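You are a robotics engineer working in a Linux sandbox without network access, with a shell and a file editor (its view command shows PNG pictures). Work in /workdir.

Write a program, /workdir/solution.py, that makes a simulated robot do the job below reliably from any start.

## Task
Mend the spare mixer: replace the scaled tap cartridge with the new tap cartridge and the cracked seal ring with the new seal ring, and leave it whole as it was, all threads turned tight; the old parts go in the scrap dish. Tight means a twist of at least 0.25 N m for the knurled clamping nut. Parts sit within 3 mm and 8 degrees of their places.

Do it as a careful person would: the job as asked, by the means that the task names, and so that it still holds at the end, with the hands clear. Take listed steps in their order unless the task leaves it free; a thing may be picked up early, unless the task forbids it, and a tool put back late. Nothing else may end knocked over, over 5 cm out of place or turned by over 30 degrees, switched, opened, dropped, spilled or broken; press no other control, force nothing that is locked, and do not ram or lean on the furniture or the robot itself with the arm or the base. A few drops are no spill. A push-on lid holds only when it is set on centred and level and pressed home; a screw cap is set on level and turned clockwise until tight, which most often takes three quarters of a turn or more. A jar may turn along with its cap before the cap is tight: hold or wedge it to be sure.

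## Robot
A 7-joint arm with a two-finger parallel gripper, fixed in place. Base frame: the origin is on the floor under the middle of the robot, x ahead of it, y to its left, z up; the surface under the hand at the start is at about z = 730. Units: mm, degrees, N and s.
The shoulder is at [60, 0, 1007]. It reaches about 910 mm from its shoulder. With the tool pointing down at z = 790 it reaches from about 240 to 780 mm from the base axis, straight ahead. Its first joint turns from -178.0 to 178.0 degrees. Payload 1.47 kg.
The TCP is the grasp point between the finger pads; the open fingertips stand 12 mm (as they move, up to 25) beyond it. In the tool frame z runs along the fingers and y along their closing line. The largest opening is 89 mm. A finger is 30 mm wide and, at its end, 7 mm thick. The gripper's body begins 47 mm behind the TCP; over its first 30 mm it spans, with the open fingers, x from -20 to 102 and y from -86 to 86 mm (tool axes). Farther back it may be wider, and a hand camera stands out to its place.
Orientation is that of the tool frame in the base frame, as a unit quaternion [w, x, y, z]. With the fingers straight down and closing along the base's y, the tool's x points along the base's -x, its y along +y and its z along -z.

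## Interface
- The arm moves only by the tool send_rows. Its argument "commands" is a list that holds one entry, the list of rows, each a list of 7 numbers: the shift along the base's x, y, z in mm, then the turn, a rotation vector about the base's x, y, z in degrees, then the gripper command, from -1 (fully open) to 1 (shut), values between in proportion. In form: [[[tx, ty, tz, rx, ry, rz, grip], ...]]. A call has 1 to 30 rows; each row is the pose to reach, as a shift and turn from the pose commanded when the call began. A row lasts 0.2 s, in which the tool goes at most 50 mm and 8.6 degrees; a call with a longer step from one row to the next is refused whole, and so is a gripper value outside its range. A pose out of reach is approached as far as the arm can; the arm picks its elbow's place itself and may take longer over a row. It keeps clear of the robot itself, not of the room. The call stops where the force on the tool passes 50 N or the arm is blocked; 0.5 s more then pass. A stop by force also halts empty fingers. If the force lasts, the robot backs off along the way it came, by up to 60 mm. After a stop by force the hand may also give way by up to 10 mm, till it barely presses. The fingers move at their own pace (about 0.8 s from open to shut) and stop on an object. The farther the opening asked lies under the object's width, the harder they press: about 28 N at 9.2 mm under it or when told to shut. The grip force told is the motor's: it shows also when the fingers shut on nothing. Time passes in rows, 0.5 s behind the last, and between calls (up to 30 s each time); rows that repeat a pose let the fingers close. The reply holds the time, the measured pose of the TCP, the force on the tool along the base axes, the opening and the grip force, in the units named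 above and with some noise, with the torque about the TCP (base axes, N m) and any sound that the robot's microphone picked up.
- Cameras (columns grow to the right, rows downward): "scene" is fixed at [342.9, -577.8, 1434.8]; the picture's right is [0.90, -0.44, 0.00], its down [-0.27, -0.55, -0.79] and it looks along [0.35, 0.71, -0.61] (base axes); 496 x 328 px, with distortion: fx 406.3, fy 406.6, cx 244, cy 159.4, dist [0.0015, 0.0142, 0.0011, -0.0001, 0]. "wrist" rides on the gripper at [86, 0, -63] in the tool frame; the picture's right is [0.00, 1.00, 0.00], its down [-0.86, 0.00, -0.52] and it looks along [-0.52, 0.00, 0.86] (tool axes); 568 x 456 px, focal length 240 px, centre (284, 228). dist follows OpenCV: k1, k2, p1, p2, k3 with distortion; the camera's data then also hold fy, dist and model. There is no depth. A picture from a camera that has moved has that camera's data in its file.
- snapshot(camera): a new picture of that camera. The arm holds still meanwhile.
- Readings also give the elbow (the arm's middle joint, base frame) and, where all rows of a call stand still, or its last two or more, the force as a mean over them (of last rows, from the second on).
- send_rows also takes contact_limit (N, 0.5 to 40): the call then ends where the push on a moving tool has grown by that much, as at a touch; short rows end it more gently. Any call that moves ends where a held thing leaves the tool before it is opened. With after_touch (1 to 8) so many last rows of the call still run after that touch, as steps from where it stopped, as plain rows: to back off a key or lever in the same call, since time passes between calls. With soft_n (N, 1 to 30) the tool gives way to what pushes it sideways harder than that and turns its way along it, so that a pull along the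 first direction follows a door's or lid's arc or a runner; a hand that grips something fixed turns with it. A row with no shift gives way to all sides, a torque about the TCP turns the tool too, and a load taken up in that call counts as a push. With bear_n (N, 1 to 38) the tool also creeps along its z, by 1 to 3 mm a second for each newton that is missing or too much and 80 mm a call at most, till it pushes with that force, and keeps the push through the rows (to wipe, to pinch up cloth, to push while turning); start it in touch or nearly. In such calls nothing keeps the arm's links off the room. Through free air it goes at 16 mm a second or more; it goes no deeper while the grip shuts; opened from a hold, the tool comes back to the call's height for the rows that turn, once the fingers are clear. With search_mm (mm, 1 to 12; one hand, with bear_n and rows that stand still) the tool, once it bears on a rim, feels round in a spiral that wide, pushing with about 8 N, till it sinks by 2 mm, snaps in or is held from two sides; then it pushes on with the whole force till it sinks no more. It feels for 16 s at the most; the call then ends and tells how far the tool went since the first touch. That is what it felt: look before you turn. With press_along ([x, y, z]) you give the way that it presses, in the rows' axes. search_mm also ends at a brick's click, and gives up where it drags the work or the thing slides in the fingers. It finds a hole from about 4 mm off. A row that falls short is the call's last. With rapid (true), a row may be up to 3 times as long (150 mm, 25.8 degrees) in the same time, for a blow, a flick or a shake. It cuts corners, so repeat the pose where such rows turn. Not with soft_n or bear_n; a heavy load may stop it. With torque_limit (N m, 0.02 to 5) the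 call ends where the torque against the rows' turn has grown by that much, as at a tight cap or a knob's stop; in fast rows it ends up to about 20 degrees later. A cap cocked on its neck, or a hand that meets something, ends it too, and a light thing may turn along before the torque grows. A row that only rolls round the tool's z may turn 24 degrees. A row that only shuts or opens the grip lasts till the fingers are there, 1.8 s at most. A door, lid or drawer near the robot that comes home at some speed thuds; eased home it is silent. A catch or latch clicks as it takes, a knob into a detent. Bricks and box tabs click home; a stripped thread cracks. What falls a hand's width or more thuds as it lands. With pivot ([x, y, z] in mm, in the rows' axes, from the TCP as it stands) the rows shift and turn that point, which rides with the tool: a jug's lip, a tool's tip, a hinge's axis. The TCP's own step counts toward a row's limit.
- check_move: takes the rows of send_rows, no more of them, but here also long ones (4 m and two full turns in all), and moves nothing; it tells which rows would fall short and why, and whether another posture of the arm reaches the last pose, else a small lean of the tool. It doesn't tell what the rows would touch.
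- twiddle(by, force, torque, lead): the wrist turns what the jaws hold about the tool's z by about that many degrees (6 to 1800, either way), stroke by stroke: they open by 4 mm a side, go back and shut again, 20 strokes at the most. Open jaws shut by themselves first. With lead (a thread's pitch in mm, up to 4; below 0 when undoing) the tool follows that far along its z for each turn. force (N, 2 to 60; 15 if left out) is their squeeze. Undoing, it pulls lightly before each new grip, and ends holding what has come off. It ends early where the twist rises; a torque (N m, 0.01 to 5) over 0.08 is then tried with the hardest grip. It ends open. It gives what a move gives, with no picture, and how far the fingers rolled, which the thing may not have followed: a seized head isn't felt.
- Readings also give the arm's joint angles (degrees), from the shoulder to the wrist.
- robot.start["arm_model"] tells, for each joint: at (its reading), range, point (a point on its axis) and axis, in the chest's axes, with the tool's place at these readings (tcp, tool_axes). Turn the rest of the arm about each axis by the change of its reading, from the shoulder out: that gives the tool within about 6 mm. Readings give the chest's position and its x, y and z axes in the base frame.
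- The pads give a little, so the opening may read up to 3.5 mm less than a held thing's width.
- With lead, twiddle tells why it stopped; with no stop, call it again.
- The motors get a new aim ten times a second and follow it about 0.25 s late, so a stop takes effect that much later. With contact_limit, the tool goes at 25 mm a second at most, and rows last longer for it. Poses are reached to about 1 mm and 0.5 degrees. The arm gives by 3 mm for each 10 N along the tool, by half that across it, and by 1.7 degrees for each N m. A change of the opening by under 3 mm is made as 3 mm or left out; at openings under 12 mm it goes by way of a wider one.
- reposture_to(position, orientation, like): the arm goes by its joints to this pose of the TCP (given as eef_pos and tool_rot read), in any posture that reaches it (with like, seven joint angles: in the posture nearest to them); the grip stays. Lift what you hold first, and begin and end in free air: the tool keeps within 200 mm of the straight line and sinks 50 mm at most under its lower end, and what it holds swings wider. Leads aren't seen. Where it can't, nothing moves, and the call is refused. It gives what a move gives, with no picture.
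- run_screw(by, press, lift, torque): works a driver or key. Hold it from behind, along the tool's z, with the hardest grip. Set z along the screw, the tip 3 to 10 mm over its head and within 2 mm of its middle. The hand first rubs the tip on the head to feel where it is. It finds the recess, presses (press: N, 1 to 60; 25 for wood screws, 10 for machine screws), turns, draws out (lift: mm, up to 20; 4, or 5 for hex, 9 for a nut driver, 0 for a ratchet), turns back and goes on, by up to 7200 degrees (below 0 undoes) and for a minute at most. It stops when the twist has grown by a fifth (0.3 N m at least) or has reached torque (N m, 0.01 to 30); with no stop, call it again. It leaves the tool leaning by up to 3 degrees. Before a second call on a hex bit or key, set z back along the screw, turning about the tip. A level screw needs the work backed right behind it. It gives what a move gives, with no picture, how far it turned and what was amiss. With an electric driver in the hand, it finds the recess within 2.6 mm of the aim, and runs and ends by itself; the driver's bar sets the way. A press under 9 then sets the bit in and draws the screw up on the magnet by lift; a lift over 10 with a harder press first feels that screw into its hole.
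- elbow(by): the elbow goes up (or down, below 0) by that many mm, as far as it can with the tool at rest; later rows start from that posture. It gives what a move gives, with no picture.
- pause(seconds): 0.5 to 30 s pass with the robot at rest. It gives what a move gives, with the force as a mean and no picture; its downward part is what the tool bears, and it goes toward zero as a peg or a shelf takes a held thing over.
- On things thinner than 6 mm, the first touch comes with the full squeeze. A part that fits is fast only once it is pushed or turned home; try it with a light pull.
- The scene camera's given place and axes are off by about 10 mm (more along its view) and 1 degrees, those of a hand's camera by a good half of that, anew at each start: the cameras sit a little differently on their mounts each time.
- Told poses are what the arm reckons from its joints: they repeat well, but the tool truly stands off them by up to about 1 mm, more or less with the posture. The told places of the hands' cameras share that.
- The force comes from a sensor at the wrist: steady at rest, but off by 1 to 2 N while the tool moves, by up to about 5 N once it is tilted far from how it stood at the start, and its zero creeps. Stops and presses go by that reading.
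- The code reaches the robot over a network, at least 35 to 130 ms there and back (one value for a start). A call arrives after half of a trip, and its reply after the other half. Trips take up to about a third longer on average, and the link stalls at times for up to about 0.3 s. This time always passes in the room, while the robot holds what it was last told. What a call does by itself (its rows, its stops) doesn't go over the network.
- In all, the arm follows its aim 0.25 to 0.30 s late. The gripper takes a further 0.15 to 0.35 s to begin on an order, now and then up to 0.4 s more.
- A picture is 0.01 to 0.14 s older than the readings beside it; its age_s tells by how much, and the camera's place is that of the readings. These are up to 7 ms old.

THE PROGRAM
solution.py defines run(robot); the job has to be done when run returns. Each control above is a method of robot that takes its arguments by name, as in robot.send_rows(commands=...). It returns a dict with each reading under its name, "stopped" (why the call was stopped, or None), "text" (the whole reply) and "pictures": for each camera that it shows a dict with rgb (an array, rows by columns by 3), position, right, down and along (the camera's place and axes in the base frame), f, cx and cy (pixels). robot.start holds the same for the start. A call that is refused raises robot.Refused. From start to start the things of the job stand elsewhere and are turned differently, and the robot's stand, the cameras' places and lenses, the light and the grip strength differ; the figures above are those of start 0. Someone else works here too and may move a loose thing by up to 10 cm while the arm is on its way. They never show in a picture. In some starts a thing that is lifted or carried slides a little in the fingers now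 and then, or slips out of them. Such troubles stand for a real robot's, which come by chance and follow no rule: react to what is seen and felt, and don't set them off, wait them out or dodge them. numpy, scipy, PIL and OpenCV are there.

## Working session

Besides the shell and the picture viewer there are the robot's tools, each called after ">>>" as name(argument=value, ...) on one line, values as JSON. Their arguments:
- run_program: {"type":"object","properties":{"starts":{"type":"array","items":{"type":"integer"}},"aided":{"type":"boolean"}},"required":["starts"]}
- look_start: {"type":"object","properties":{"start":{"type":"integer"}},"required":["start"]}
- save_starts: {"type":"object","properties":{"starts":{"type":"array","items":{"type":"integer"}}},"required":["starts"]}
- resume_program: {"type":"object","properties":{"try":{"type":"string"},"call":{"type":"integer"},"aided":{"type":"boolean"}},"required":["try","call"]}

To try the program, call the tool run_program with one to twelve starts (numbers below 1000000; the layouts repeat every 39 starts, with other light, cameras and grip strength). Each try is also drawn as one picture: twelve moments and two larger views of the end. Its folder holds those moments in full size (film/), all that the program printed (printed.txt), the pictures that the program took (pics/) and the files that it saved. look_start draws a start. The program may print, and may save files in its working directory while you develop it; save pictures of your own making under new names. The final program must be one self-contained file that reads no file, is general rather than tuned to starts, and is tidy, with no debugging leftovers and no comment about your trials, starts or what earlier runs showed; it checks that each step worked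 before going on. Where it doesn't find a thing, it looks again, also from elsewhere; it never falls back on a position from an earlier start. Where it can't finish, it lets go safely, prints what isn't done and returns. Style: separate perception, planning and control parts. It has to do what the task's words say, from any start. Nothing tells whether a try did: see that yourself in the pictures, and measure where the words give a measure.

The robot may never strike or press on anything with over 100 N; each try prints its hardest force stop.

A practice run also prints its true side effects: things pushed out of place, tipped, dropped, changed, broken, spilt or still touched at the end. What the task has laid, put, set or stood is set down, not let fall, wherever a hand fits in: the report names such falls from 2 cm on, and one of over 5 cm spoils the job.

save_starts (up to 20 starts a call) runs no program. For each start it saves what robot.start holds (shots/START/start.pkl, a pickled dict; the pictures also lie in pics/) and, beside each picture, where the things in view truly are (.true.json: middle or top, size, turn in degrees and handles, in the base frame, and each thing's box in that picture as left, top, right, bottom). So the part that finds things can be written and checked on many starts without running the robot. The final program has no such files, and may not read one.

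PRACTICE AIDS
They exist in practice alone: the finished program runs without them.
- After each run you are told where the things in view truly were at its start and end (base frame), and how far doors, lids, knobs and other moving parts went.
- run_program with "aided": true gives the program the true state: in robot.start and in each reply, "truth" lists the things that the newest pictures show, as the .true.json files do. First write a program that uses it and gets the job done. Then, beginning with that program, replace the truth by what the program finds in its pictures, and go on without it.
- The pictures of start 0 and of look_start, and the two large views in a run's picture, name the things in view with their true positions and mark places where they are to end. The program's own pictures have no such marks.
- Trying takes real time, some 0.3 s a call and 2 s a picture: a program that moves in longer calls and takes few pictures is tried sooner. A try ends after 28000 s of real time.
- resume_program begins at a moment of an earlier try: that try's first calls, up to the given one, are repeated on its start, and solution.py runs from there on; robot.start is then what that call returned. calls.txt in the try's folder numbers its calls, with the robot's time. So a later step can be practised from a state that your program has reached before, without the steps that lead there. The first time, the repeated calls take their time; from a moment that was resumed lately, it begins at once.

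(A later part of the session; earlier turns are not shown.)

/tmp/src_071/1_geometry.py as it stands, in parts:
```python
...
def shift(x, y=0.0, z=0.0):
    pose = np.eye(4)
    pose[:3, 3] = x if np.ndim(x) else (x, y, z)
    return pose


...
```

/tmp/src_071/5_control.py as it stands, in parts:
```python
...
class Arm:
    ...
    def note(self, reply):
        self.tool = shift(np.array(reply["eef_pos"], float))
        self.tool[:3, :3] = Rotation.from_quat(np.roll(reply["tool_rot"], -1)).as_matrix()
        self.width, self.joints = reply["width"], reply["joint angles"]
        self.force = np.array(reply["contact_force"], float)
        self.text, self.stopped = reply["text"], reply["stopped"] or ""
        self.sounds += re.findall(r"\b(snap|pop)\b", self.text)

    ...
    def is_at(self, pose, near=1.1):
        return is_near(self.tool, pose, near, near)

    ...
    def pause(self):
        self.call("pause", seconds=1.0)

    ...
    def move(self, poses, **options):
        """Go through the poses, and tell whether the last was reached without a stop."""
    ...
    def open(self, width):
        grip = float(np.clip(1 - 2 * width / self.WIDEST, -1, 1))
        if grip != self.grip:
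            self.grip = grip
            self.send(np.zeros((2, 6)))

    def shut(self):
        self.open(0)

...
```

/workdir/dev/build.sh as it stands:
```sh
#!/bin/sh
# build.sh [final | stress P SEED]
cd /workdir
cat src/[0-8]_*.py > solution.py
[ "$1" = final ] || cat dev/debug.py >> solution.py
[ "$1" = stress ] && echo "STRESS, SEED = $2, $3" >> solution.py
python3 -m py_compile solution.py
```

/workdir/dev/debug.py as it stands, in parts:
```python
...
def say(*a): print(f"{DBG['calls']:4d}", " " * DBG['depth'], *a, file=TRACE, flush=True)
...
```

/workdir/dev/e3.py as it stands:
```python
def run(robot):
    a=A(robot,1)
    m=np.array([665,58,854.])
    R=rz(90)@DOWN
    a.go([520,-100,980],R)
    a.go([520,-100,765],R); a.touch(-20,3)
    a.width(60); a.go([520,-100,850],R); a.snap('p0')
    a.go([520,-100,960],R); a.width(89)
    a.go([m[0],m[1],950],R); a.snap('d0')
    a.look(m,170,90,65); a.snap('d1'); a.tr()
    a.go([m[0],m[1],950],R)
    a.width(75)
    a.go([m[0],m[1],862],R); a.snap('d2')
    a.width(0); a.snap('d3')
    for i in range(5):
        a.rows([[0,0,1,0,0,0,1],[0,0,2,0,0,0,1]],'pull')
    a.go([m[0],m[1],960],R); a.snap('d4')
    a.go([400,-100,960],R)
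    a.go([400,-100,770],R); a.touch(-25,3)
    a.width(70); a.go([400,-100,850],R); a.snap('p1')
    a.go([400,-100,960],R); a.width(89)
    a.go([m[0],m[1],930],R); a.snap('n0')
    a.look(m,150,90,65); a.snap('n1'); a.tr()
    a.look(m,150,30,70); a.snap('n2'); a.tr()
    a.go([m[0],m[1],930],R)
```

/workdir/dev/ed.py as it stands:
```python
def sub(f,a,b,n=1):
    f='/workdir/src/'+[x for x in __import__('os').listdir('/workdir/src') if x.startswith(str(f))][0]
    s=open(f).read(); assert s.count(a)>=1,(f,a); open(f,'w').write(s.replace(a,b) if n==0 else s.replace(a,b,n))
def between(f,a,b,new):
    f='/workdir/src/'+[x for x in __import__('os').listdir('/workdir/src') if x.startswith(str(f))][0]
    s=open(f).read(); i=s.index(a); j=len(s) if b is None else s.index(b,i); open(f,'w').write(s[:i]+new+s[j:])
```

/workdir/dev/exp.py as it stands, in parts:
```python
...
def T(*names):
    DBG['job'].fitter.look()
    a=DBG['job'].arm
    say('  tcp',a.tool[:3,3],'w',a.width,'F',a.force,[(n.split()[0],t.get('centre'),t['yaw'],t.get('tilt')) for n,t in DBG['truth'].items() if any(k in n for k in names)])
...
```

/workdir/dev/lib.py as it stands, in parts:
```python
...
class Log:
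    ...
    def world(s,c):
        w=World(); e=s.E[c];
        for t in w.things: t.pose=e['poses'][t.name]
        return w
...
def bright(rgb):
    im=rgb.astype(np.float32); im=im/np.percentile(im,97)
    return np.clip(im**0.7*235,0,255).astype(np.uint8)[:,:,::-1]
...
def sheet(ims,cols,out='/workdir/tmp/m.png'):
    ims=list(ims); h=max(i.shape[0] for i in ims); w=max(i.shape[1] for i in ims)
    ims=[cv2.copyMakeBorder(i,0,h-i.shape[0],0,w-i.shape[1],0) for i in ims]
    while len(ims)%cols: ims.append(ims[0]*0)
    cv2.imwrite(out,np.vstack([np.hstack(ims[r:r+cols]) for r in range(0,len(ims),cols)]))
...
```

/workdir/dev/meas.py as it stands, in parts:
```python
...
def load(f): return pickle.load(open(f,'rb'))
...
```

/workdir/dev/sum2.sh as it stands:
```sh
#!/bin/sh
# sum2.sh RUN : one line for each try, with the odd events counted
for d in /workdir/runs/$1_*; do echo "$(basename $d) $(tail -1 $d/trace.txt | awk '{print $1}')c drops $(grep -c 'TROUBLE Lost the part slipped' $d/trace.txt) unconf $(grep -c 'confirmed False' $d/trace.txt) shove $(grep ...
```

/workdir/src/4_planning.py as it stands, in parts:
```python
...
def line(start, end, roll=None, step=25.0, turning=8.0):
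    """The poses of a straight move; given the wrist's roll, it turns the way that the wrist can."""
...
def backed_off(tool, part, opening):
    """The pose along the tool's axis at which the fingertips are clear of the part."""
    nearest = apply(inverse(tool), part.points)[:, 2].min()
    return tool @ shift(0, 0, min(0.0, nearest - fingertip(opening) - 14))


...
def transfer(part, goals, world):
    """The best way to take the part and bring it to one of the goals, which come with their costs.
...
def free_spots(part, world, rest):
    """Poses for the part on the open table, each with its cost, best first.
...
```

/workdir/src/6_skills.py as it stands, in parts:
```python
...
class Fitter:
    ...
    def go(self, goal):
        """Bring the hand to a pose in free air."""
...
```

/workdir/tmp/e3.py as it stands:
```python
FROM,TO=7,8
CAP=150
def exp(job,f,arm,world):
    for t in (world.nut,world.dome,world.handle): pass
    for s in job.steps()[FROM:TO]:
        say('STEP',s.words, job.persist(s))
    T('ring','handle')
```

>>> resume_program(try="071_start123", call=202, aided=true)

```text
start 123: the program ran to its end; ended at 824 s after 151 calls; force stops 0; side effects: none; picture: runs/077_start123/film.png
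truly, at the start (base frame, mm): new tap cartridge middle [357.0, -355.0, 764.0], turned 110.0 degrees; new seal ring middle [433.0, -589.0, 734.0], turned 129.0 degrees; dome cover middle [440.0, -500.0, 854.0], turned -135.0 degrees; tap handle middle [412.0, -528.0, 889.0], turned -135.0 degrees; scrap dish top [251.0, -622.0, 734.0], turned -107.0 degrees
truly, at the end (base frame, mm): new tap cartridge middle [439.0, -500.0, 856.0], turned -138.0 degrees; new seal ring middle [433.0, -589.0, 734.0], turned 129.0 degrees; knurled clamping nut middle [439.0, -251.0, 742.0], turned -9.0 degrees; dome cover middle [290.0, -451.0, 750.0], turned -150.0 degrees; tap handle middle [546.0, -375.0, 743.0], turned -33.0 degrees; scaled tap cartridge middle [237.0, -635.0, 768.0], turned 74.0 degrees; cracked seal ring middle [237.0, -634.0, 738.0], turned 76.0 degrees; scrap dish top [251.0, -622.0, 734.0], turned -107.0 degrees; scrap dish middle [251.0, -622.0, 744.0], turned -107.0 degrees
Not done: CAP
```

```bash
cd /workdir; sed -E 's/ +/ /g' runs/077_start123/trace.txt | cut -c1-170 | head -40
```

```text
 1 fit_ring
 1 take new ring
 1 transfer None 0.1s
 1 shift_aside new ring
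 1 take new ring
 1 transfer w 5.6 lean 18 roll -88 0.3s
 3 locate new ring [3] 0.53 [ 430.1 -591.7 734. ] yaw 0 tilt 0 | err [-2.9 -2.7 0. ] truth yaw 129 tilt 0 BADEST 0.1s
 3 grasp new ring
 8 TROUBLE Trouble the fingers did not get hold of the new ring at [ 454.3 -597.3 783.8] w 21.7
 8 fit_ring
 11 locate new ring [11] 0.49 [ 431.2 -590.5 734. ] yaw 0 tilt 0 | err [-1.8 -1.5 0. ] truth yaw 129 tilt 0 0.1s
 17 confirmed True 0.52/0.52 [ 431.2 -590.7 734. ] yaw 0 tilt 0 | err [-1.8 -1.7 0. ] truth yaw 129 tilt 0
 17 take new ring
 17 transfer None 0.1s
 17 shift_aside new ring
 17 take new ring
 17 transfer w 5.6 lean 18 roll -88 0.3s
 19 locate new ring [19] 0.52 [ 429.7 -591.8 734. ] yaw 1 tilt 0 | err [-3.3 -2.8 0. ] truth yaw 129 tilt 0 BADEST 0.1s
 19 grasp new ring
 24 TROUBLE Trouble the fingers did not get hold of the new ring at [ 454.5 -597.2 783.9] w 21.7
 24 fit_ring
 27 locate new ring [27] -1.00/0.09 none 0.4s
 29 locate new ring [29] -1.00/0.20 none 0.3s
 32 * elbow {'by': 200} [ 487.3 -474.7 904.8] F [ 0.3 0.6 -0.2] w 21.7 j -57 14 -74 out of reach, approached as far as the arm can: row 1
 35 locate new ring [31, 35] -1.00/0.07 none 0.6s
 38 * elbow {'by': 200} [ 190.1 -528.1 904.7] F [0.4 0.8 0. ] w 21.7 j -54 -25 67 out of reach, approached as far as the arm can: row 1
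 41 locate new ring [37, 41] -1.00/0.10 none 0.6s
 46 locate new ring [43, 46] -1.00/0.08 none 0.5s
 50 locate new ring [48, 50] 0.00/0.09 none 0.5s
 54 locate new ring [52, 54] -1.00/0.07 none 0.5s
 55 * elbow {'by': 200} [ 623.6 -354.7 905.4] F [ 0.7 0.6 -0.2] w 21.7 j -18 -24 64 out of reach, approached as far as the arm can: row 1
 59 * elbow {'by': 200} [ 188.3 -681.3 905.1] F [0.3 0.8 0. ] w 21.7 j -70 -21 49 out of reach, approached as far as the arm can: row 1
 61 locate new ring [58, 61] -1.00/0.03 none 0.6s
 65 locate new ring [63, 65] 0.00/0.10 none 0.5s
 66 * elbow {'by': 200} [ -16.5 -514.4 905. ] F [0.4 0.8 0. ] w 21.7 j -73 -27 61 out of reach, approached as far as the arm can: row 1
 70 locate new ring [68, 70] 0.00/0.04 none 0.5s
 76 locate new ring [73, 76] 0.00/0.21 none 0.4s
 79 * elbow {'by': 200} [ 637.3 -157.3 905.1] F [ 0.3 0.5 -0.1] w 21.7 j -38 29 85 out of reach, approached as far as the arm can: row 1
 82 locate new ring [78, 82] 0.00/0.04 none 0.5s
 83 * elbow {'by': 200} [654.2 -47.8 905.2] F [0.2 0.8 0. ] w 21.7 j -14 11 -76 out of reach, approached as far as the arm can: row 1
```

```bash
cd /workdir; python3 - <<'EOF'
exec(open('/workdir/dev/lib.py').read())
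a=cv2.imread('runs/072_start123/pics/249_wrist.png'); b=cv2.imread('runs/072_start123/pics/250_scene.png')
d=json.load(open('runs/072_start123/pics/250_scene.json'))
R=np.array([d['right'],d['down'],d['along']]); p=R@(np.array([448,-604,780])-d['position']); u=(p[:2]/p[2]*d['f']+[d['cx'],d['cy']]).astype(int); print(u)
x0,y0=max(0,u[0]-80),max(0,u[1]-90)
sheet([cv2.resize(bright(a[:,:,::-1]),None,fx=1.7,fy=1.7,interpolation=cv2.INTER_CUBIC),cv2.resize(b[y0:y0+150,x0:x0+160],None,fx=5,fy=5,interpolation=cv2.INTER_CUBIC)],2)
EOF
```

```text
[340 191]
```

View /workdir/tmp/m.png

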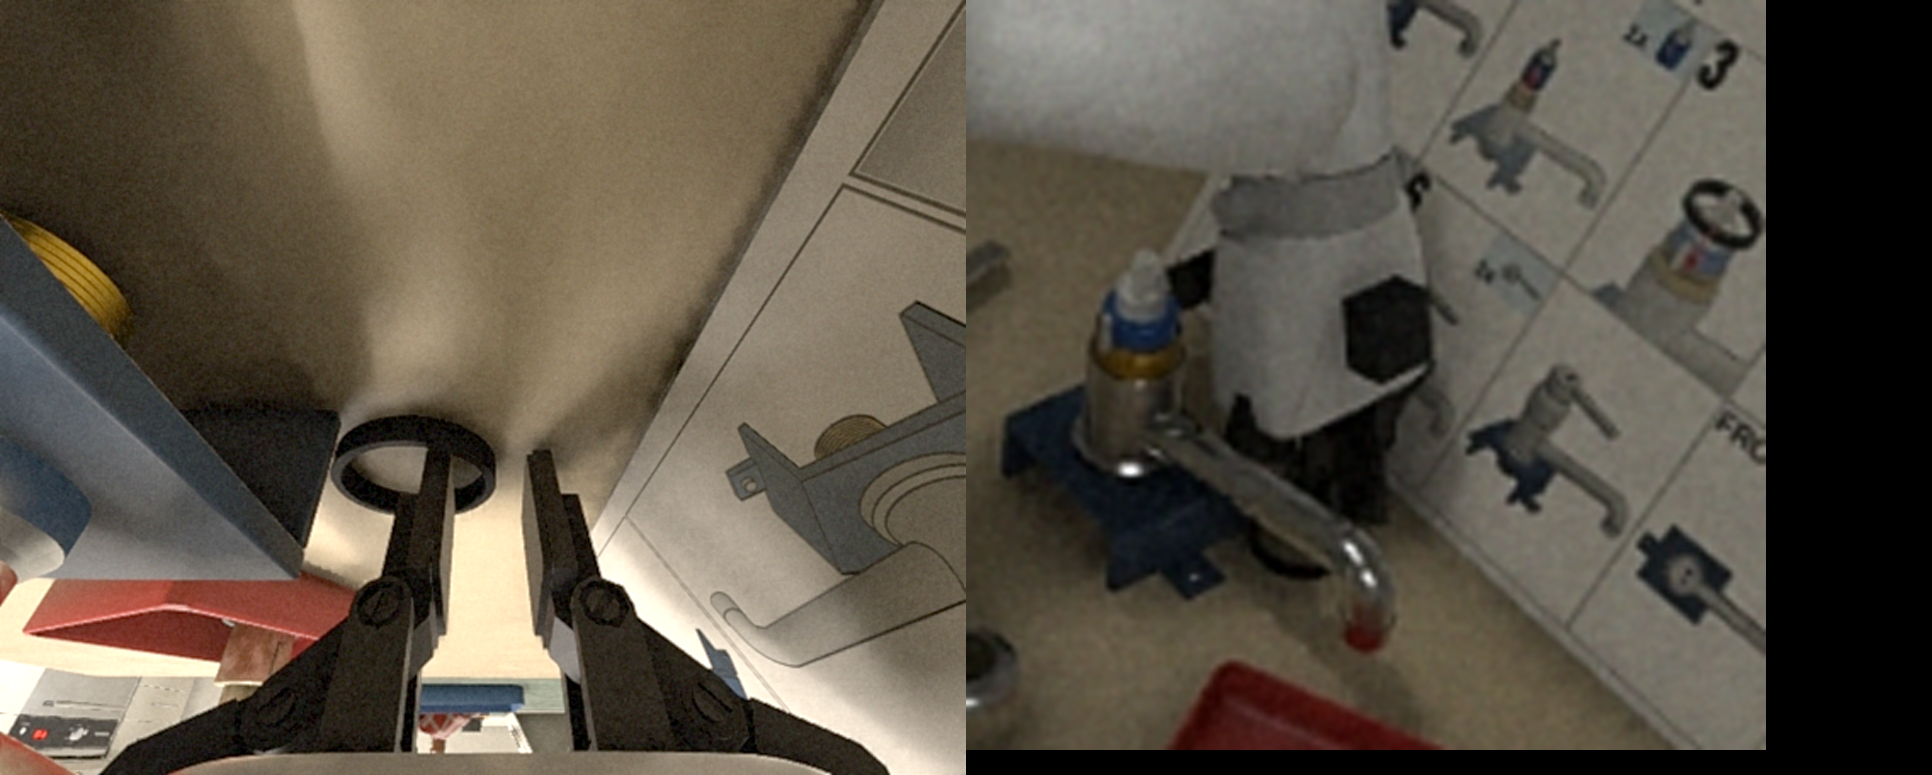

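```bash
cd /workdir; cat > tmp/e1.py <<'EOF'
CAP=30
def exp(job,f,arm,world):
    part=world.new_ring
    grip,tool=transfer(part,free_spots(part,world,part.standing),world)
    entry=backed_off(tool,part,grip.opening)
    arm.open(grip.opening); f.go(entry)
    def W():
        r=arm.robot.pause(seconds=1.0); arm.note(r); return np.array(r['contact_force']),np.array(r['wrist_torque'])*1000
    F0,T0=W()
    for d in (-8,-5,-3,0,4,8):
        arm.move(line(arm.aim,tool@shift(0,0,d),step=3)); F,Tq=W(); F=F-F0; Tq=Tq-T0
        R=arm.tool[:3,:3]; say(d,arm.tool[:3,3],'F',F,'in tool: F',R.T@F,'r',R.T@np.cross(F,Tq)/(F@F))
    arm.move(line(arm.aim,entry,step=3))
EOF
python3 dev/exp.py 071_start123 202 tmp/e1.py
```

```text
(no output)
```

>>> resume_program(try="071_start123", call=202, aided=true)

```text
start 123: the program ran to its end; ended at 522 s after 17 calls; force stops 0; side effects: none; picture: runs/078_start123/film.png
truly, at the start (base frame, mm): new tap cartridge middle [357.0, -355.0, 764.0], turned 110.0 degrees; new seal ring middle [433.0, -589.0, 734.0], turned 129.0 degrees; dome cover middle [440.0, -500.0, 854.0], turned -135.0 degrees; tap handle middle [412.0, -528.0, 889.0], turned -135.0 degrees; scrap dish top [251.0, -622.0, 734.0], turned -107.0 degrees
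truly, at the end (base frame, mm): new tap cartridge middle [439.0, -500.0, 856.0], turned -138.0 degrees; new seal ring middle [433.0, -589.0, 734.0], turned 129.0 degrees; knurled clamping nut middle [439.0, -251.0, 742.0], turned -9.0 degrees; dome cover middle [290.0, -451.0, 750.0], turned -150.0 degrees; tap handle middle [546.0, -375.0, 743.0], turned -33.0 degrees; scaled tap cartridge middle [237.0, -635.0, 768.0], turned 74.0 degrees; cracked seal ring middle [237.0, -634.0, 738.0], turned 76.0 degrees; scrap dish top [251.0, -622.0, 734.0], turned -107.0 degrees; tap leaflet middle [536.0, -709.0, 863.0], turned -135.0 degrees; scrap dish middle [251.0, -622.0, 744.0], turned -107.0 degrees
```

```bash
cd /workdir; sed -E 's/ +/ /g' runs/078_start123/trace.txt | cut -c1-170 | head -40
```

```text
 1 transfer w 5.6 lean 18 roll -88 0.3s
 6 -8 [ 449.4 -602.6 766.2] F [-0.2 0.4 0.1] in tool: F [ 0.1 -0.4 -0.1] r [ -16.6 29.9 -104.9]
 8 -5 [ 448.2 -602.8 763.6] F [-0.1 0.4 0.1] in tool: F [ 0.2 -0.4 -0.2] r [ -32.6 34.8 -112.3]
 10 -3 [ 448.5 -603.8 761.7] F [0. 0.2 0.2] in tool: F [ 0.1 -0.1 -0.2] r [-49.4 34.9 -36.6]
 12 0 [ 448.3 -604.2 761.5] F [0.4 1.8 4. ] in tool: F [ 0.3 -1. -4.3] r [ 4.8 11.9 -2.4]
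 14 4 [ 448.4 -604.4 761.5] F [-0.1 4.1 7.8] in tool: F [ 0.3 -2.9 -8.3] r [ 9.6 -4.2 1.9]
 16 8 [ 448.9 -604.9 761.1] F [-1.3 8.1 13.4] in tool: F [ 0.6 -6.6 -14.2] r [ 12.1 -13.5 6.8]
 17 cpu 0 s, mem 91 MB
```

```bash
cd /workdir; grep -hE "held w [3-7]\.[0-9] .* lean 18" runs/0[5-7]*/trace.txt | sed -E 's/[][]/ /g' | awk '{print int($7*2)/2}' | sort -n | uniq -c | tr '\n' ';'; echo; grep -HE "contact_limit': 5\}.* w 2[12]\.[0-9] .*touch" runs/0[4-7]*/trace.txt | sed -E 's/ +/ /g; s/send_rows.*5\}//' | cut -c1-130
```

```text
      9 758;     30 758.5;     29 759;      2 759.5;
runs/040_start57/trace.txt: 171 *  [458.4 -60.5 759.8] F [ 0.1 -0.5 1.1] w 22.0 j7 21 stopped in row 9: touch
runs/040_start58/trace.txt: 194 *  [568.8 8.8 758.5] F [0.3 0.8 0.9] w 21.6 j7 -83 stopped in row 9: touch
runs/042_start45/trace.txt: 172 *  [ 374.9 -372.7 758.7] F [ 0.5 -0.1 0.9] w 22.0 j7 -82 stopped in row 9: touch
runs/042_start75/trace.txt: 157 *  [454. -36. 758.8] F [ 0.1 -1.1 -0.3] w 21.6 j7 16 stopped in row 9: touch
runs/051_start81/trace.txt: 159 *  [741.9 185.5 758.5] F [0.2 0.2 0.4] w 21.6 j7 14 stopped in row 9: touch
runs/052_start0/trace.txt: 205 *  [471.7 16.5 758.5] F [0.7 0. 0.4] w 21.6 j7 2 stopped in row 9: touch
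runs/062_start91/trace.txt: 31 *  [502.3 90.4 758.8] F [0.3 1. 0.7] w 22.0 j -2 8 58 stopped in row 9: touch
runs/070_start107/trace.txt: 159 *  [466.7 32.2 758.6] F [0.1 0.2 0.5] w 21.6 j -4 9 6 stopped in row 9: touch
runs/070_start111/trace.txt: 202 *  [689.6 189.2 761.8] F [-0.3 0.2 1. ] w 21.6 j -0 18 -30 stopped in row 9: touch
runs/070_start114/trace.txt: 173 *  [453.9 -35. 758.6] F [-0.2 0.1 0.3] w 21.6 j 11 -20 8 stopped in row 9: touch
runs/071_start117/trace.txt: 170 *  [ 405.4 -109.4 758.5] F [-0.3 0.2 0.7] w 21.7 j 19 -37 -7 stopped in row 9: touch
runs/071_start118/trace.txt: 163 *  [472.6 190.3 761.7] F [-0.2 0.7 1. ] w 21.5 j 14 11 5 stopped in row 9: touch
runs/071_start121/trace.txt: 167 *  [686. 174.5 758.6] F [-0.2 0. 0.1] w 21.6 j -3 19 -30 stopped in row 9: touch
runs/071_start123/trace.txt: 190 *  [ 446.5 -604.8 761.6] F [0.1 1. 0.7] w 21.7 j -58 12 -85 stopped in row 9: touch
runs/071_start123/trace.txt: 401 *  [ 447.5 -604.7 761.3] F [0.7 1.3 1.2] w 21.7 j -50 -4 -89 stopped in row 9: touch
runs/071_start123/trace.txt: 482 *  [ 446.9 -604.7 761.3] F [0.6 1.2 0.9] w 21.7 j -47 -12 -92 stopped in row 9: touch
runs/071_start126/trace.txt: 207 *  [656.3 331.6 758.8] F [-0.7 0.3 1.1] w 21.8 j 38 -10 -11 stopped in row 9: touch
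runs/077_start123/trace.txt: 123 *  [ 446.8 -605.1 761.3] F [0.4 0.8 0.3] w 21.7 j -55 5 -86 stopped in row 9: touch
```

```bash
cd /workdir; awk -v a=196 -v b=214 '$1>=a && $1<=b' runs/070_start111/trace.txt | sed -E 's/ +/ /g' | cut -c1-150; grep -E "contact_limit': 3\}.*touch|lowered|held w" runs/071_start123/trace.txt | sed -E 's/ +/ /g; s/send_rows//' | cut -c1-110 | head -16; echo; grep -E "contact_limit': 3\}.*touch|lowered|held w" runs/060_start84/trace.txt | sed -E 's/ +/ /g; s/send_rows//' | cut -c1-110 | head -20
```

```text
 197 fit_ring
 197 take new ring
 197 transfer w 5.6 lean 18 roll -46 0.2s
 200 locate new ring [200] 0.58 [675.8 205.8 734. ] yaw -2 tilt 0 | err [-0.2 1.8 -0. ] truth yaw -155 tilt 0 0.1s
 200 grasp new ring
 202 * send_rows {'contact_limit': 5} [689.6 189.2 761.8] F [-0.3 0.2 1. ] w 21.6 j -0 18 -30 stopped in row 9: touch
 203 TROUBLE Trouble the fingers did not get hold of the new ring at [683.7 183.4 783.7] w 21.6
 203 fit_ring
 205 locate new ring [205] 0.00/0.53 [731.6 180.3 734. ] yaw -0 tilt 0 | err [0.6 2.3 0. ] truth yaw -154 tilt 0 0.3s
 211 confirmed True 0.59/0.59 [731.2 180.4 734. ] yaw 0 tilt 0 | err [ 0.2 2.4 -0. ] truth yaw -154 tilt 0
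 211 take new ring
 211 transfer w 5.6 lean 18 roll 63 0.1s
 213 locate new ring [213] 0.53 [731.1 180.8 734. ] yaw 0 tilt 0 | err [ 0.1 2.8 -0. ] truth yaw -154 tilt 0 0.1s
 213 grasp new ring
 19 held w 43.5 [ 438.6 -502. 902.5] lean 0 j7 54/52
 41 held w 54.0 [ 438.6 -502. 861.7] lean 0 j7 12/7
 48 *  {'contact_limit': 3} [ 289.2 -452.4 757.6] F [0.3 0.4 0.3] w 54.0 j -73 10 17 stopped in row 13: touch
 55 held w 47.1 [ 438.7 -501.9 868.4] lean 0 j7 12/7
 107 held w 47.1 [ 437.8 -501.8 857.5] lean 0 j7 -4/-8
 112 *  {'contact_limit': 3} [ 438.2 -501.4 882.1] F [0.2 0.7 0.2] w 34.8 j -62 12 -4 stopped in row 2: touch
 121 held w 47.1 [ 438.5 -501.4 857.3] lean 0 j7 -4/-8
 134 held w 9.1 [ 438.4 -501.7 899.9] lean 0 j7 -4/-8
 143 *  {'contact_limit': 3} [ 234. -634.4 812.3] F [0.3 0.4 0.4] w 9.1 j -63 -17 114 stopped in row 14: touch
 155 held w 48.1 [ 223.3 -633.3 777.5] lean 33 j7 74/73
 177 held w 34.8 [ 354.9 -357.2 783.5] lean 0 j7 69/62
 182 lowered True [ 0.7 -0.2 0.9]

 26 held w 43.8 [ 440.1 -500.6 902.8] lean 0 j7 47/52
 33 *  {'contact_limit': 3} [ 514.6 -351.1 756.5] F [0. 0.4 0.4] w 43.8 j -42 5 -34 stopped in row 13: touch
 40 held w 53.9 [ 440.1 -500.8 862.3] lean 0 j7 4/7
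 47 *  {'contact_limit': 3} [ 264.9 -426.3 757.9] F [0.1 0.1 0. ] w 53.9 j -53 -11 4 stopped in row 13: touch
 54 held w 47.2 [ 440.1 -501.1 869. ] lean 0 j7 4/8
 90 *  {'contact_limit': 3} [ 440. -251.2 758.1] F [-0.2 0.6 0.3] w 46.5 j -46 12 18 stopped in row 13: touch
 97 held w 47.2 [ 439.6 -501.6 857.2] lean 0 j7 -6/-8
 110 held w 9.1 [ 440. -501.4 898.8] lean 0 j7 -6/-7
 117 *  {'contact_limit': 3} [ 235.1 -631.6 812.8] F [ 0.6 0.1 -0.3] w 8.8 j -60 -22 113 stopped in row 10: to
 128 held w 46.9 [ 224.5 -627.8 777.3] lean 33 j7 -83/-102
 148 held w 34.6 [ 355.4 -356.4 783.7] lean 0 j7 61/66
 154 lowered True [ 0.1 -0.2 -0.2]
 162 held w 5.2 [ 448.6 -604.6 759.6] lean 18 j7 -89/-88
 169 *  {'contact_limit': 3} [ 355.2 -370. 759.6] F [0.5 0.2 0.1] w 5.2 j -43 -6 -17 stopped in row 14: touch
 177 held w 5.9 [ 368.6 -372.2 758.4] lean 18 j7 -99/-103
 183 lowered True [-0.1 -0.6 -0.1]
 193 held w 47.6 [ 435.6 -508.3 870.4] lean 17 j7 44/48
 199 lowered True [-0.2 -0.7 0.3]
 211 held w 47.2 [ 439.6 -251.4 757. ] lean 0 j7 -1/-3
 216 lowered True [0.2 0. 0.6]
```

```bash
cd /workdir; python3 - <<'EOF'
exec(open('dev/ed.py').read())
between(6,'''        if grip.aside and not self.arm.is_at(tool, 1.5):''','''            self.arm.shut()
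            if abs(self.arm.width - grip.width)''','''        if self.arm.is_at(tool, 4.5):
''')
EOF
python3 dev/exp.py 071_start123 202 tmp/e3.py
```

```text
(no output)
```

>>> resume_program(try="071_start123", call=202, aided=true)

```text
start 123: the program ran to its end; ended at 600 s after 49 calls; force stops 0; side effects: none; picture: runs/079_start123/film.png
truly, at the start (base frame, mm): new tap cartridge middle [357.0, -355.0, 764.0], turned 110.0 degrees; new seal ring middle [433.0, -589.0, 734.0], turned 129.0 degrees; dome cover middle [440.0, -500.0, 854.0], turned -135.0 degrees; tap handle middle [412.0, -528.0, 889.0], turned -135.0 degrees; scrap dish top [251.0, -622.0, 734.0], turned -107.0 degrees
truly, at the end (base frame, mm): new tap cartridge middle [440.0, -500.0, 856.0], turned -137.0 degrees; new seal ring middle [440.0, -500.0, 836.0], turned -18.0 degrees; knurled clamping nut middle [439.0, -251.0, 742.0], turned -9.0 degrees; dome cover middle [290.0, -451.0, 750.0], turned -150.0 degrees; tap handle middle [546.0, -375.0, 743.0], turned -33.0 degrees; scaled tap cartridge middle [237.0, -635.0, 768.0], turned 74.0 degrees; cracked seal ring middle [237.0, -634.0, 738.0], turned 76.0 degrees; scrap dish top [251.0, -622.0, 734.0], turned -107.0 degrees; tap leaflet middle [536.0, -709.0, 863.0], turned -135.0 degrees; scrap dish middle [251.0, -622.0, 744.0], turned -107.0 degrees
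```

```bash
cd /workdir; sed -E 's/ +/ /g' runs/079_start123/trace.txt | cut -c1-150 | head -40; dev/build.sh
```

```text
 1 fit_ring
 1 take new ring
 1 transfer None 0.1s
 1 shift_aside new ring
 1 take new ring
 1 transfer w 5.6 lean 18 roll -88 0.3s
 3 locate new ring [3] 0.53 [ 430.1 -591.7 734. ] yaw 0 tilt 0 | err [-2.9 -2.7 0. ] truth yaw 129 tilt 0 BADEST 0.1s
 3 grasp new ring
 6 held w 7.2 [ 445.5 -607.1 761.4] lean 18 j7 -84/-88
 7 put
 10 hold kept 0.02 [ 363.4 -351.9 814.1] yaw 150 tilt 0 | err [-2.6 -0.9 -5.9] truth yaw 54 tilt 18 BADEST
 13 * send_rows {'contact_limit': 3} [ 353.2 -369.5 763.3] F [0.6 0.6 0.3] w 5.5 j -58 10 -11 stopped in row 11: touch
 16 locate new ring [16] 0.45 [ 366.9 -352.4 734. ] yaw 151 tilt 0 | err [-1.1 -1.4 -0. ] truth yaw 52 tilt 0 0.1s
 16 take new ring
 16 transfer w 5.6 lean 18 roll -103 0.1s
 18 locate new ring [18] 0.57 [ 367.9 -351.6 734. ] yaw 150 tilt 0 | err [-0.1 -0.6 -0. ] truth yaw 52 tilt 0 0.1s
 18 grasp new ring
 21 held w 6.8 [ 372.7 -371.9 760. ] lean 18 j7 -89/-103
 22 set_on
 24 hold kept 0.31 [ 433.3 -506.2 909.5] yaw 135 tilt 0 | err [-1.7 -0.2 -3.5] truth yaw -11 tilt 11 BADEST
 24 lower_onto
 26 lowered True [-0. 0.3 -2.7]
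 28 fit_ring
 28 found_on_cartridge new ring new cartridge
 32 ring seated False [('new', array([ 437., -502., 854.]), 30)]
 32 ring on new ring [30, 32] 0.36 dir -150 exp -128 z 27 [ 434.3 -504. 852.5] yaw -150 tilt 33 | err [-2.7 -2. -1.5] truth yaw -21 tilt 30 BADEST
 32 lead_down new ring new cartridge
 32 grasp new ring
 36 held w 47.1 [ 427.6 -507.9 864.4] lean 33 j7 70/68
 39 lower_onto
 40 * send_rows {'contact_limit': 4.0} [ 438.2 -501.2 865.8] F [0.3 0.9 0.6] w 47.1 j -49 -5 95 stopped in row 13: touch
 41 * send_rows {'bear_n': 5, 'search_mm': 2.5, 'press_along': [0, 0, -1]} [ 435.3 -502.8 851.2] F [0.8 0.6 0.9] w 47.1 j -49 -6 94 the tool went sinc
 42 * send_rows {'contact_limit': 4.0} [ 435.3 -502.8 851.2] F [0.6 0.6 1. ] w 47.1 j -49 -6 94 stopped in row 3: touch
 42 lowered True [-2.5 -1.8 0.1]
 44 fit_ring
 44 found_on_cartridge new ring new cartridge
 48 ring seated True [('new', array([ 440., -500., 836.]), 0)]
 48 STEP fit the new ring None
 49 tcp [ 432.5 -504.6 929. ] w 61.9 F [0.4 0.6 0. ] [('new', [440.0, -500.0, 836.0], -18.0, 0), ('tap', [546.0, -375.0, 743.0], -33.0, 0), ('cracked'
 49 cpu 4 s, mem 138 MB
```

>>> run_program(starts=[127,128,129,130,131,132,133,134,135,136,137,138], aided=true)

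```text
start 127: the program ran to its end; ended at 902 s after 316 calls; force stops 0; side effects: none; picture: runs/080_start127/film.png
truly, at the start (base frame, mm): new tap cartridge middle [807.0, 90.0, 764.0], turned -32.0 degrees; new seal ring middle [754.0, 205.0, 734.0], turned 171.0 degrees; dome cover middle [715.0, 108.0, 854.0], turned -90.0 degrees; tap handle middle [715.0, 69.0, 889.0], turned -90.0 degrees; scrap dish top [679.0, -132.0, 734.0], turned -88.0 degrees
truly, at the end (base frame, mm): dome cover middle [715.0, 108.0, 854.0], turned -89.0 degrees; tap handle middle [716.0, 69.0, 889.0], turned -89.0 degrees; scaled tap cartridge middle [682.0, -145.0, 768.0], turned 152.0 degrees; cracked seal ring middle [682.0, -145.0, 738.0], turned 149.0 degrees; scrap dish top [679.0, -133.0, 734.0], turned -88.0 degrees; tap leaflet middle [971.0, 60.0, 863.0], turned -88.0 degrees; scrap dish middle [679.0, -133.0, 744.0], turned -88.0 degrees
The mixer is mended.

start 128: the program ran to its end; ended at 759 s after 301 calls; force stops 0; side effects: none; picture: runs/080_start128/film.png
truly, at the start (base frame, mm): new tap cartridge middle [647.0, 206.0, 764.0], turned 153.0 degrees; new seal ring middle [559.0, 196.0, 734.0], turned -133.0 degrees; dome cover middle [615.0, 57.0, 854.0], turned -90.0 degrees; tap handle middle [615.0, 18.0, 889.0], turned -90.0 degrees; scrap dish top [500.0, -234.0, 734.0], turned -122.0 degrees
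truly, at the end (base frame, mm): dome cover middle [615.0, 57.0, 854.0], turned -89.0 degrees; tap handle middle [617.0, 19.0, 889.0], turned -88.0 degrees; scaled tap cartridge middle [501.0, -231.0, 768.0], turned -152.0 degrees; cracked seal ring middle [501.0, -231.0, 738.0], turned -151.0 degrees; scrap dish top [500.0, -234.0, 734.0], turned -122.0 degrees; tap leaflet middle [834.0, -103.0, 863.0], turned -84.0 degrees; scrap dish middle [500.0, -234.0, 744.0], turned -122.0 degrees
The mixer is mended.

start 129: the program ran to its end; ended at 738 s after 300 calls; force stops 0; side effects: none; picture: runs/080_start129/film.png
truly, at the start (base frame, mm): new tap cartridge middle [503.0, 98.0, 764.0], turned -45.0 degrees; new seal ring middle [605.0, 167.0, 734.0], turned -57.0 degrees; dome cover middle [615.0, 58.0, 854.0], turned -90.0 degrees; tap handle middle [615.0, 19.0, 889.0], turned -90.0 degrees; scrap dish top [633.0, -156.0, 734.0], turned -68.0 degrees
truly, at the end (base frame, mm): dome cover middle [615.0, 58.0, 854.0], turned -75.0 degrees; tap handle middle [616.0, 19.0, 889.0], turned -88.0 degrees; scaled tap cartridge middle [638.0, -167.0, 768.0], turned -159.0 degrees; cracked seal ring middle [639.0, -170.0, 764.0], turned -160.0 degrees; scrap dish top [633.0, -156.0, 734.0], turned -68.0 degrees; tap leaflet middle [861.0, 62.0, 863.0], turned -88.0 degrees; scrap dish middle [633.0, -156.0, 744.0], turned -68.0 degrees
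Not done: put the old parts in the scrap dish (the hand can't get at the cracked ring); see that the old parts are in the scrap dish (the hand can't get at the cracked ring)

start 130: the program ran to its end; ended at 719 s after 277 calls; force stops 0; side effects: none; picture: runs/080_start130/film.png
truly, at the start (base frame, mm): new tap cartridge middle [523.0, 268.0, 764.0], turned 6.0 degrees; new seal ring middle [521.0, 97.0, 734.0], turned 177.0 degrees; dome cover middle [615.0, 58.0, 854.0], turned -90.0 degrees; tap handle middle [615.0, 19.0, 889.0], turned -90.0 degrees; scrap dish top [609.0, -200.0, 734.0], turned -122.0 degrees
truly, at the end (base frame, mm): dome cover middle [615.0, 58.0, 854.0], turned -91.0 degrees; tap handle middle [616.0, 19.0, 889.0], turned -89.0 degrees; scaled tap cartridge middle [602.0, -211.0, 768.0], turned 147.0 degrees; cracked seal ring middle [602.0, -212.0, 738.0], turned 150.0 degrees; scrap dish top [609.0, -200.0, 734.0], turned -122.0 degrees; tap leaflet middle [841.0, -66.0, 863.0], turned -98.0 degrees; scrap dish middle [609.0, -200.0, 744.0], turned -122.0 degrees
The mixer is mended.

start 131: the program ran to its end; ended at 718 s after 277 calls; force stops 0; side effects: none; picture: runs/080_start131/film.png
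truly, at the start (base frame, mm): new tap cartridge middle [579.0, 96.0, 764.0], turned -59.0 degrees; new seal ring middle [741.0, 40.0, 734.0], turned -86.0 degrees; dome cover middle [665.0, 58.0, 854.0], turned -90.0 degrees; tap handle middle [665.0, 19.0, 889.0], turned -90.0 degrees; scrap dish top [673.0, -163.0, 734.0], turned -111.0 degrees
truly, at the end (base frame, mm): dome cover middle [665.0, 58.0, 854.0], turned -89.0 degrees; tap handle middle [666.0, 19.0, 889.0], turned -88.0 degrees; scaled tap cartridge middle [664.0, -190.0, 768.0], turned 159.0 degrees; cracked seal ring middle [664.0, -189.0, 738.0], turned 160.0 degrees; scrap dish top [673.0, -163.0, 734.0], turned -111.0 degrees; tap leaflet middle [924.0, 28.0, 863.0], turned -90.0 degrees; scrap dish middle [673.0, -163.0, 744.0], turned -111.0 degrees
The mixer is mended.

start 132: the program ran to its end; ended at 662 s after 266 calls; force stops 0; side effects: none; picture: runs/080_start132/film.png
truly, at the start (base frame, mm): new tap cartridge middle [615.0, 132.0, 764.0], turned -10.0 degrees; new seal ring middle [788.0, 157.0, 734.0], turned -140.0 degrees; dome cover middle [715.0, 58.0, 854.0], turned -90.0 degrees; tap handle middle [715.0, 19.0, 889.0], turned -90.0 degrees; scrap dish top [616.0, -185.0, 734.0], turned -52.0 degrees
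truly, at the end (base frame, mm): dome cover middle [715.0, 58.0, 854.0], turned -89.0 degrees; tap handle middle [716.0, 19.0, 889.0], turned -88.0 degrees; scaled tap cartridge middle [629.0, -195.0, 768.0], turned 158.0 degrees; cracked seal ring middle [628.0, -195.0, 738.0], turned 160.0 degrees; scrap dish top [617.0, -185.0, 734.0], turned -53.0 degrees; tap leaflet middle [974.0, 28.0, 863.0], turned -90.0 degrees; scrap dish middle [617.0, -185.0, 744.0], turned -53.0 degrees
The mixer is mended.

start 133: the program ran to its end; ended at 678 s after 272 calls; force stops 0; side effects: none; picture: runs/080_start133/film.png
truly, at the start (base frame, mm): new tap cartridge middle [710.0, 22.0, 764.0], turned 47.0 degrees; new seal ring middle [499.0, 294.0, 734.0], turned 169.0 degrees; dome cover middle [665.0, 158.0, 854.0], turned -90.0 degrees; tap handle middle [665.0, 119.0, 889.0], turned -90.0 degrees; scrap dish top [550.0, -128.0, 734.0], turned -54.0 degrees
truly, at the end (base frame, mm): dome cover middle [665.0, 158.0, 854.0], turned -90.0 degrees; tap handle middle [666.0, 119.0, 889.0], turned -89.0 degrees; scaled tap cartridge middle [539.0, -117.0, 768.0], turned -83.0 degrees; cracked seal ring middle [540.0, -117.0, 738.0], turned -81.0 degrees; scrap dish top [550.0, -128.0, 734.0], turned -54.0 degrees; tap leaflet middle [905.0, 207.0, 863.0], turned -97.0 degrees; scrap dish middle [550.0, -128.0, 744.0], turned -54.0 degrees
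The mixer is mended.

start 134: the program ran to its end; ended at 679 s after 257 calls; force stops 0; side effects: none; picture: runs/080_start134/film.png
truly, at the start (base frame, mm): new tap cartridge middle [602.0, 104.0, 764.0], turned 37.0 degrees; new seal ring middle [413.0, -3.0, 734.0], turned 76.0 degrees; dome cover middle [615.0, -42.0, 854.0], turned -90.0 degrees; tap handle middle [615.0, -81.0, 889.0], turned -90.0 degrees; scrap dish top [481.0, -257.0, 734.0], turned -110.0 degrees
truly, at the end (base frame, mm): dome cover middle [615.0, -42.0, 854.0], turned -89.0 degrees; tap handle middle [615.0, -81.0, 889.0], turned -90.0 degrees; scaled tap cartridge middle [481.0, -255.0, 768.0], turned -140.0 degrees; cracked seal ring middle [481.0, -255.0, 738.0], turned -141.0 degrees; scrap dish top [481.0, -257.0, 734.0], turned -110.0 degrees; tap leaflet middle [803.0, -26.0, 863.0], turned -96.0 degrees; scrap dish middle [481.0, -257.0, 744.0], turned -110.0 degrees
The mixer is mended.

start 135: the program ran to its end; ended at 653 s after 261 calls; force stops 0; side effects: none; picture: runs/080_start135/film.png
truly, at the start (base frame, mm): new tap cartridge middle [606.0, 197.0, 764.0], turned 48.0 degrees; new seal ring middle [543.0, -41.0, 734.0], turned 9.0 degrees; dome cover middle [615.0, 8.0, 854.0], turned -90.0 degrees; tap handle middle [615.0, -31.0, 889.0], turned -90.0 degrees; scrap dish top [532.0, -202.0, 734.0], turned -63.0 degrees
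truly, at the end (base frame, mm): dome cover middle [615.0, 8.0, 854.0], turned -89.0 degrees; tap handle middle [616.0, -31.0, 889.0], turned -89.0 degrees; scaled tap cartridge middle [534.0, -200.0, 768.0], turned 148.0 degrees; cracked seal ring middle [533.0, -201.0, 738.0], turned 149.0 degrees; scrap dish top [532.0, -202.0, 734.0], turned -63.0 degrees; tap leaflet middle [851.0, -120.0, 863.0], turned -98.0 degrees; scrap dish middle [532.0, -202.0, 744.0], turned -63.0 degrees
The mixer is mended.

start 136: the program ran to its end; ended at 835 s after 333 calls; force stops 0; side effects: none; picture: runs/080_start136/film.png
truly, at the start (base frame, mm): new tap cartridge middle [673.0, 102.0, 764.0], turned 74.0 degrees; new seal ring middle [552.0, 19.0, 734.0], turned 45.0 degrees; dome cover middle [715.0, 8.0, 854.0], turned -90.0 degrees; tap handle middle [715.0, -31.0, 889.0], turned -90.0 degrees; scrap dish top [733.0, -305.0, 734.0], turned -108.0 degrees
truly, at the end (base frame, mm): dome cover middle [715.0, 8.0, 854.0], turned -88.0 degrees; tap handle middle [715.0, -31.0, 889.0], turned -90.0 degrees; scaled tap cartridge middle [744.0, -279.0, 768.0], turned -136.0 degrees; cracked seal ring middle [733.0, -323.0, 738.0], turned -180.0 degrees; scrap dish top [737.0, -309.0, 734.0], turned -106.0 degrees; tap leaflet middle [908.0, 45.0, 863.0], turned -75.0 degrees; scrap dish middle [737.0, -309.0, 744.0], turned -106.0 degrees
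The mixer is mended.

start 137: the program ran to its end; ended at 748 s after 306 calls; force stops 0; side effects: none; picture: runs/080_start137/film.png
truly, at the start (base frame, mm): new tap cartridge middle [586.0, -10.0, 764.0], turned 7.0 degrees; new seal ring middle [679.0, 194.0, 734.0], turned -10.0 degrees; dome cover middle [615.0, 108.0, 854.0], turned -90.0 degrees; tap handle middle [615.0, 69.0, 889.0], turned -90.0 degrees; scrap dish top [513.0, -185.0, 734.0], turned -65.0 degrees
truly, at the end (base frame, mm): dome cover middle [615.0, 108.0, 854.0], turned -88.0 degrees; tap handle middle [616.0, 69.0, 889.0], turned -89.0 degrees; scaled tap cartridge middle [505.0, -172.0, 768.0], turned -94.0 degrees; cracked seal ring middle [506.0, -172.0, 738.0], turned -93.0 degrees; scrap dish top [513.0, -185.0, 734.0], turned -65.0 degrees; tap leaflet middle [870.0, 84.0, 863.0], turned -90.0 degrees; scrap dish middle [513.0, -185.0, 744.0], turned -65.0 degrees
The mixer is mended.

start 138: the program ran to its end; ended at 725 s after 287 calls; force stops 0; side effects: none; picture: runs/080_start138/film.png
truly, at the start (base frame, mm): new tap cartridge middle [678.0, 256.0, 764.0], turned -91.0 degrees; new seal ring middle [588.0, 128.0, 734.0], turned -146.0 degrees; dome cover middle [665.0, 107.0, 854.0], turned -90.0 degrees; tap handle middle [665.0, 68.0, 889.0], turned -90.0 degrees; scrap dish top [566.0, -169.0, 734.0], turned -119.0 degrees
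truly, at the end (base frame, mm): dome cover middle [665.0, 107.0, 854.0], turned -90.0 degrees; tap handle middle [668.0, 69.0, 889.0], turned -86.0 degrees; scaled tap cartridge middle [559.0, -181.0, 768.0], turned -149.0 degrees; cracked seal ring middle [559.0, -182.0, 738.0], turned -150.0 degrees; scrap dish top [566.0, -169.0, 734.0], turned -119.0 degrees; tap leaflet middle [874.0, 11.0, 863.0], turned -97.0 degrees; scrap dish middle [566.0, -169.0, 744.0], turned -119.0 degrees
The mixer is mended.
```

```bash
cd /workdir; dev/sum2.sh 080
```

```text
080_start127 316c drops 0 unconf 0 shove 4 
 230 TROUBLE Trouble the fingers did not get hold of the clamping nut at [514.8 232.5 786.8] w 64.0
080_start128 301c drops 1 unconf 0 shove 0 
 213 TROUBLE Trouble the fingers did not get hold of the clamping nut at [615. 332.3 788.3] w 62.3
080_start129 300c drops 0 unconf 0 shove 0 Not done: put the old parts in the scrap dish (the hand can't get at the cracked ring); see that the old parts
 115 TROUBLE Trouble the hand can't get at the cracked ring at [ 639.3 -167.3 849.1] w 26.0
 118 TROUBLE Trouble the hand can't get at the cracked ring at [ 639.1 -167.4 848.8] w 26.0
 121 TROUBLE Trouble the hand can't get at the cracked ring at [ 639. -167.3 848.8] w 26.0
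 124 TROUBLE Trouble the hand can't get at the cracked ring at [ 639.3 -167. 849. ] w 26.0
080_start130 277c drops 0 unconf 0 shove 0 
080_start131 277c drops 1 unconf 0 shove 0 
080_start132 266c drops 0 unconf 0 shove 0 
080_start133 272c drops 0 unconf 0 shove 0 
080_start134 257c drops 0 unconf 0 shove 0 
080_start135 261c drops 0 unconf 0 shove 0 
080_start136 333c drops 0 unconf 0 shove 0 
 151 TROUBLE Trouble the fingers did not get hold of the cracked ring at [447.7 62.4 783. ] w 22.0
080_start137 306c drops 0 unconf 0 shove 0 
 262 TROUBLE Trouble the fingers did not get hold of the dome cover at [539.9 257.2 803.2] w 72.5
080_start138 287c drops 0 unconf 0 shove 0 
 165 TROUBLE Trouble the fingers did not get hold of the new ring at [566. 120.9 783.6] w 22.0
```

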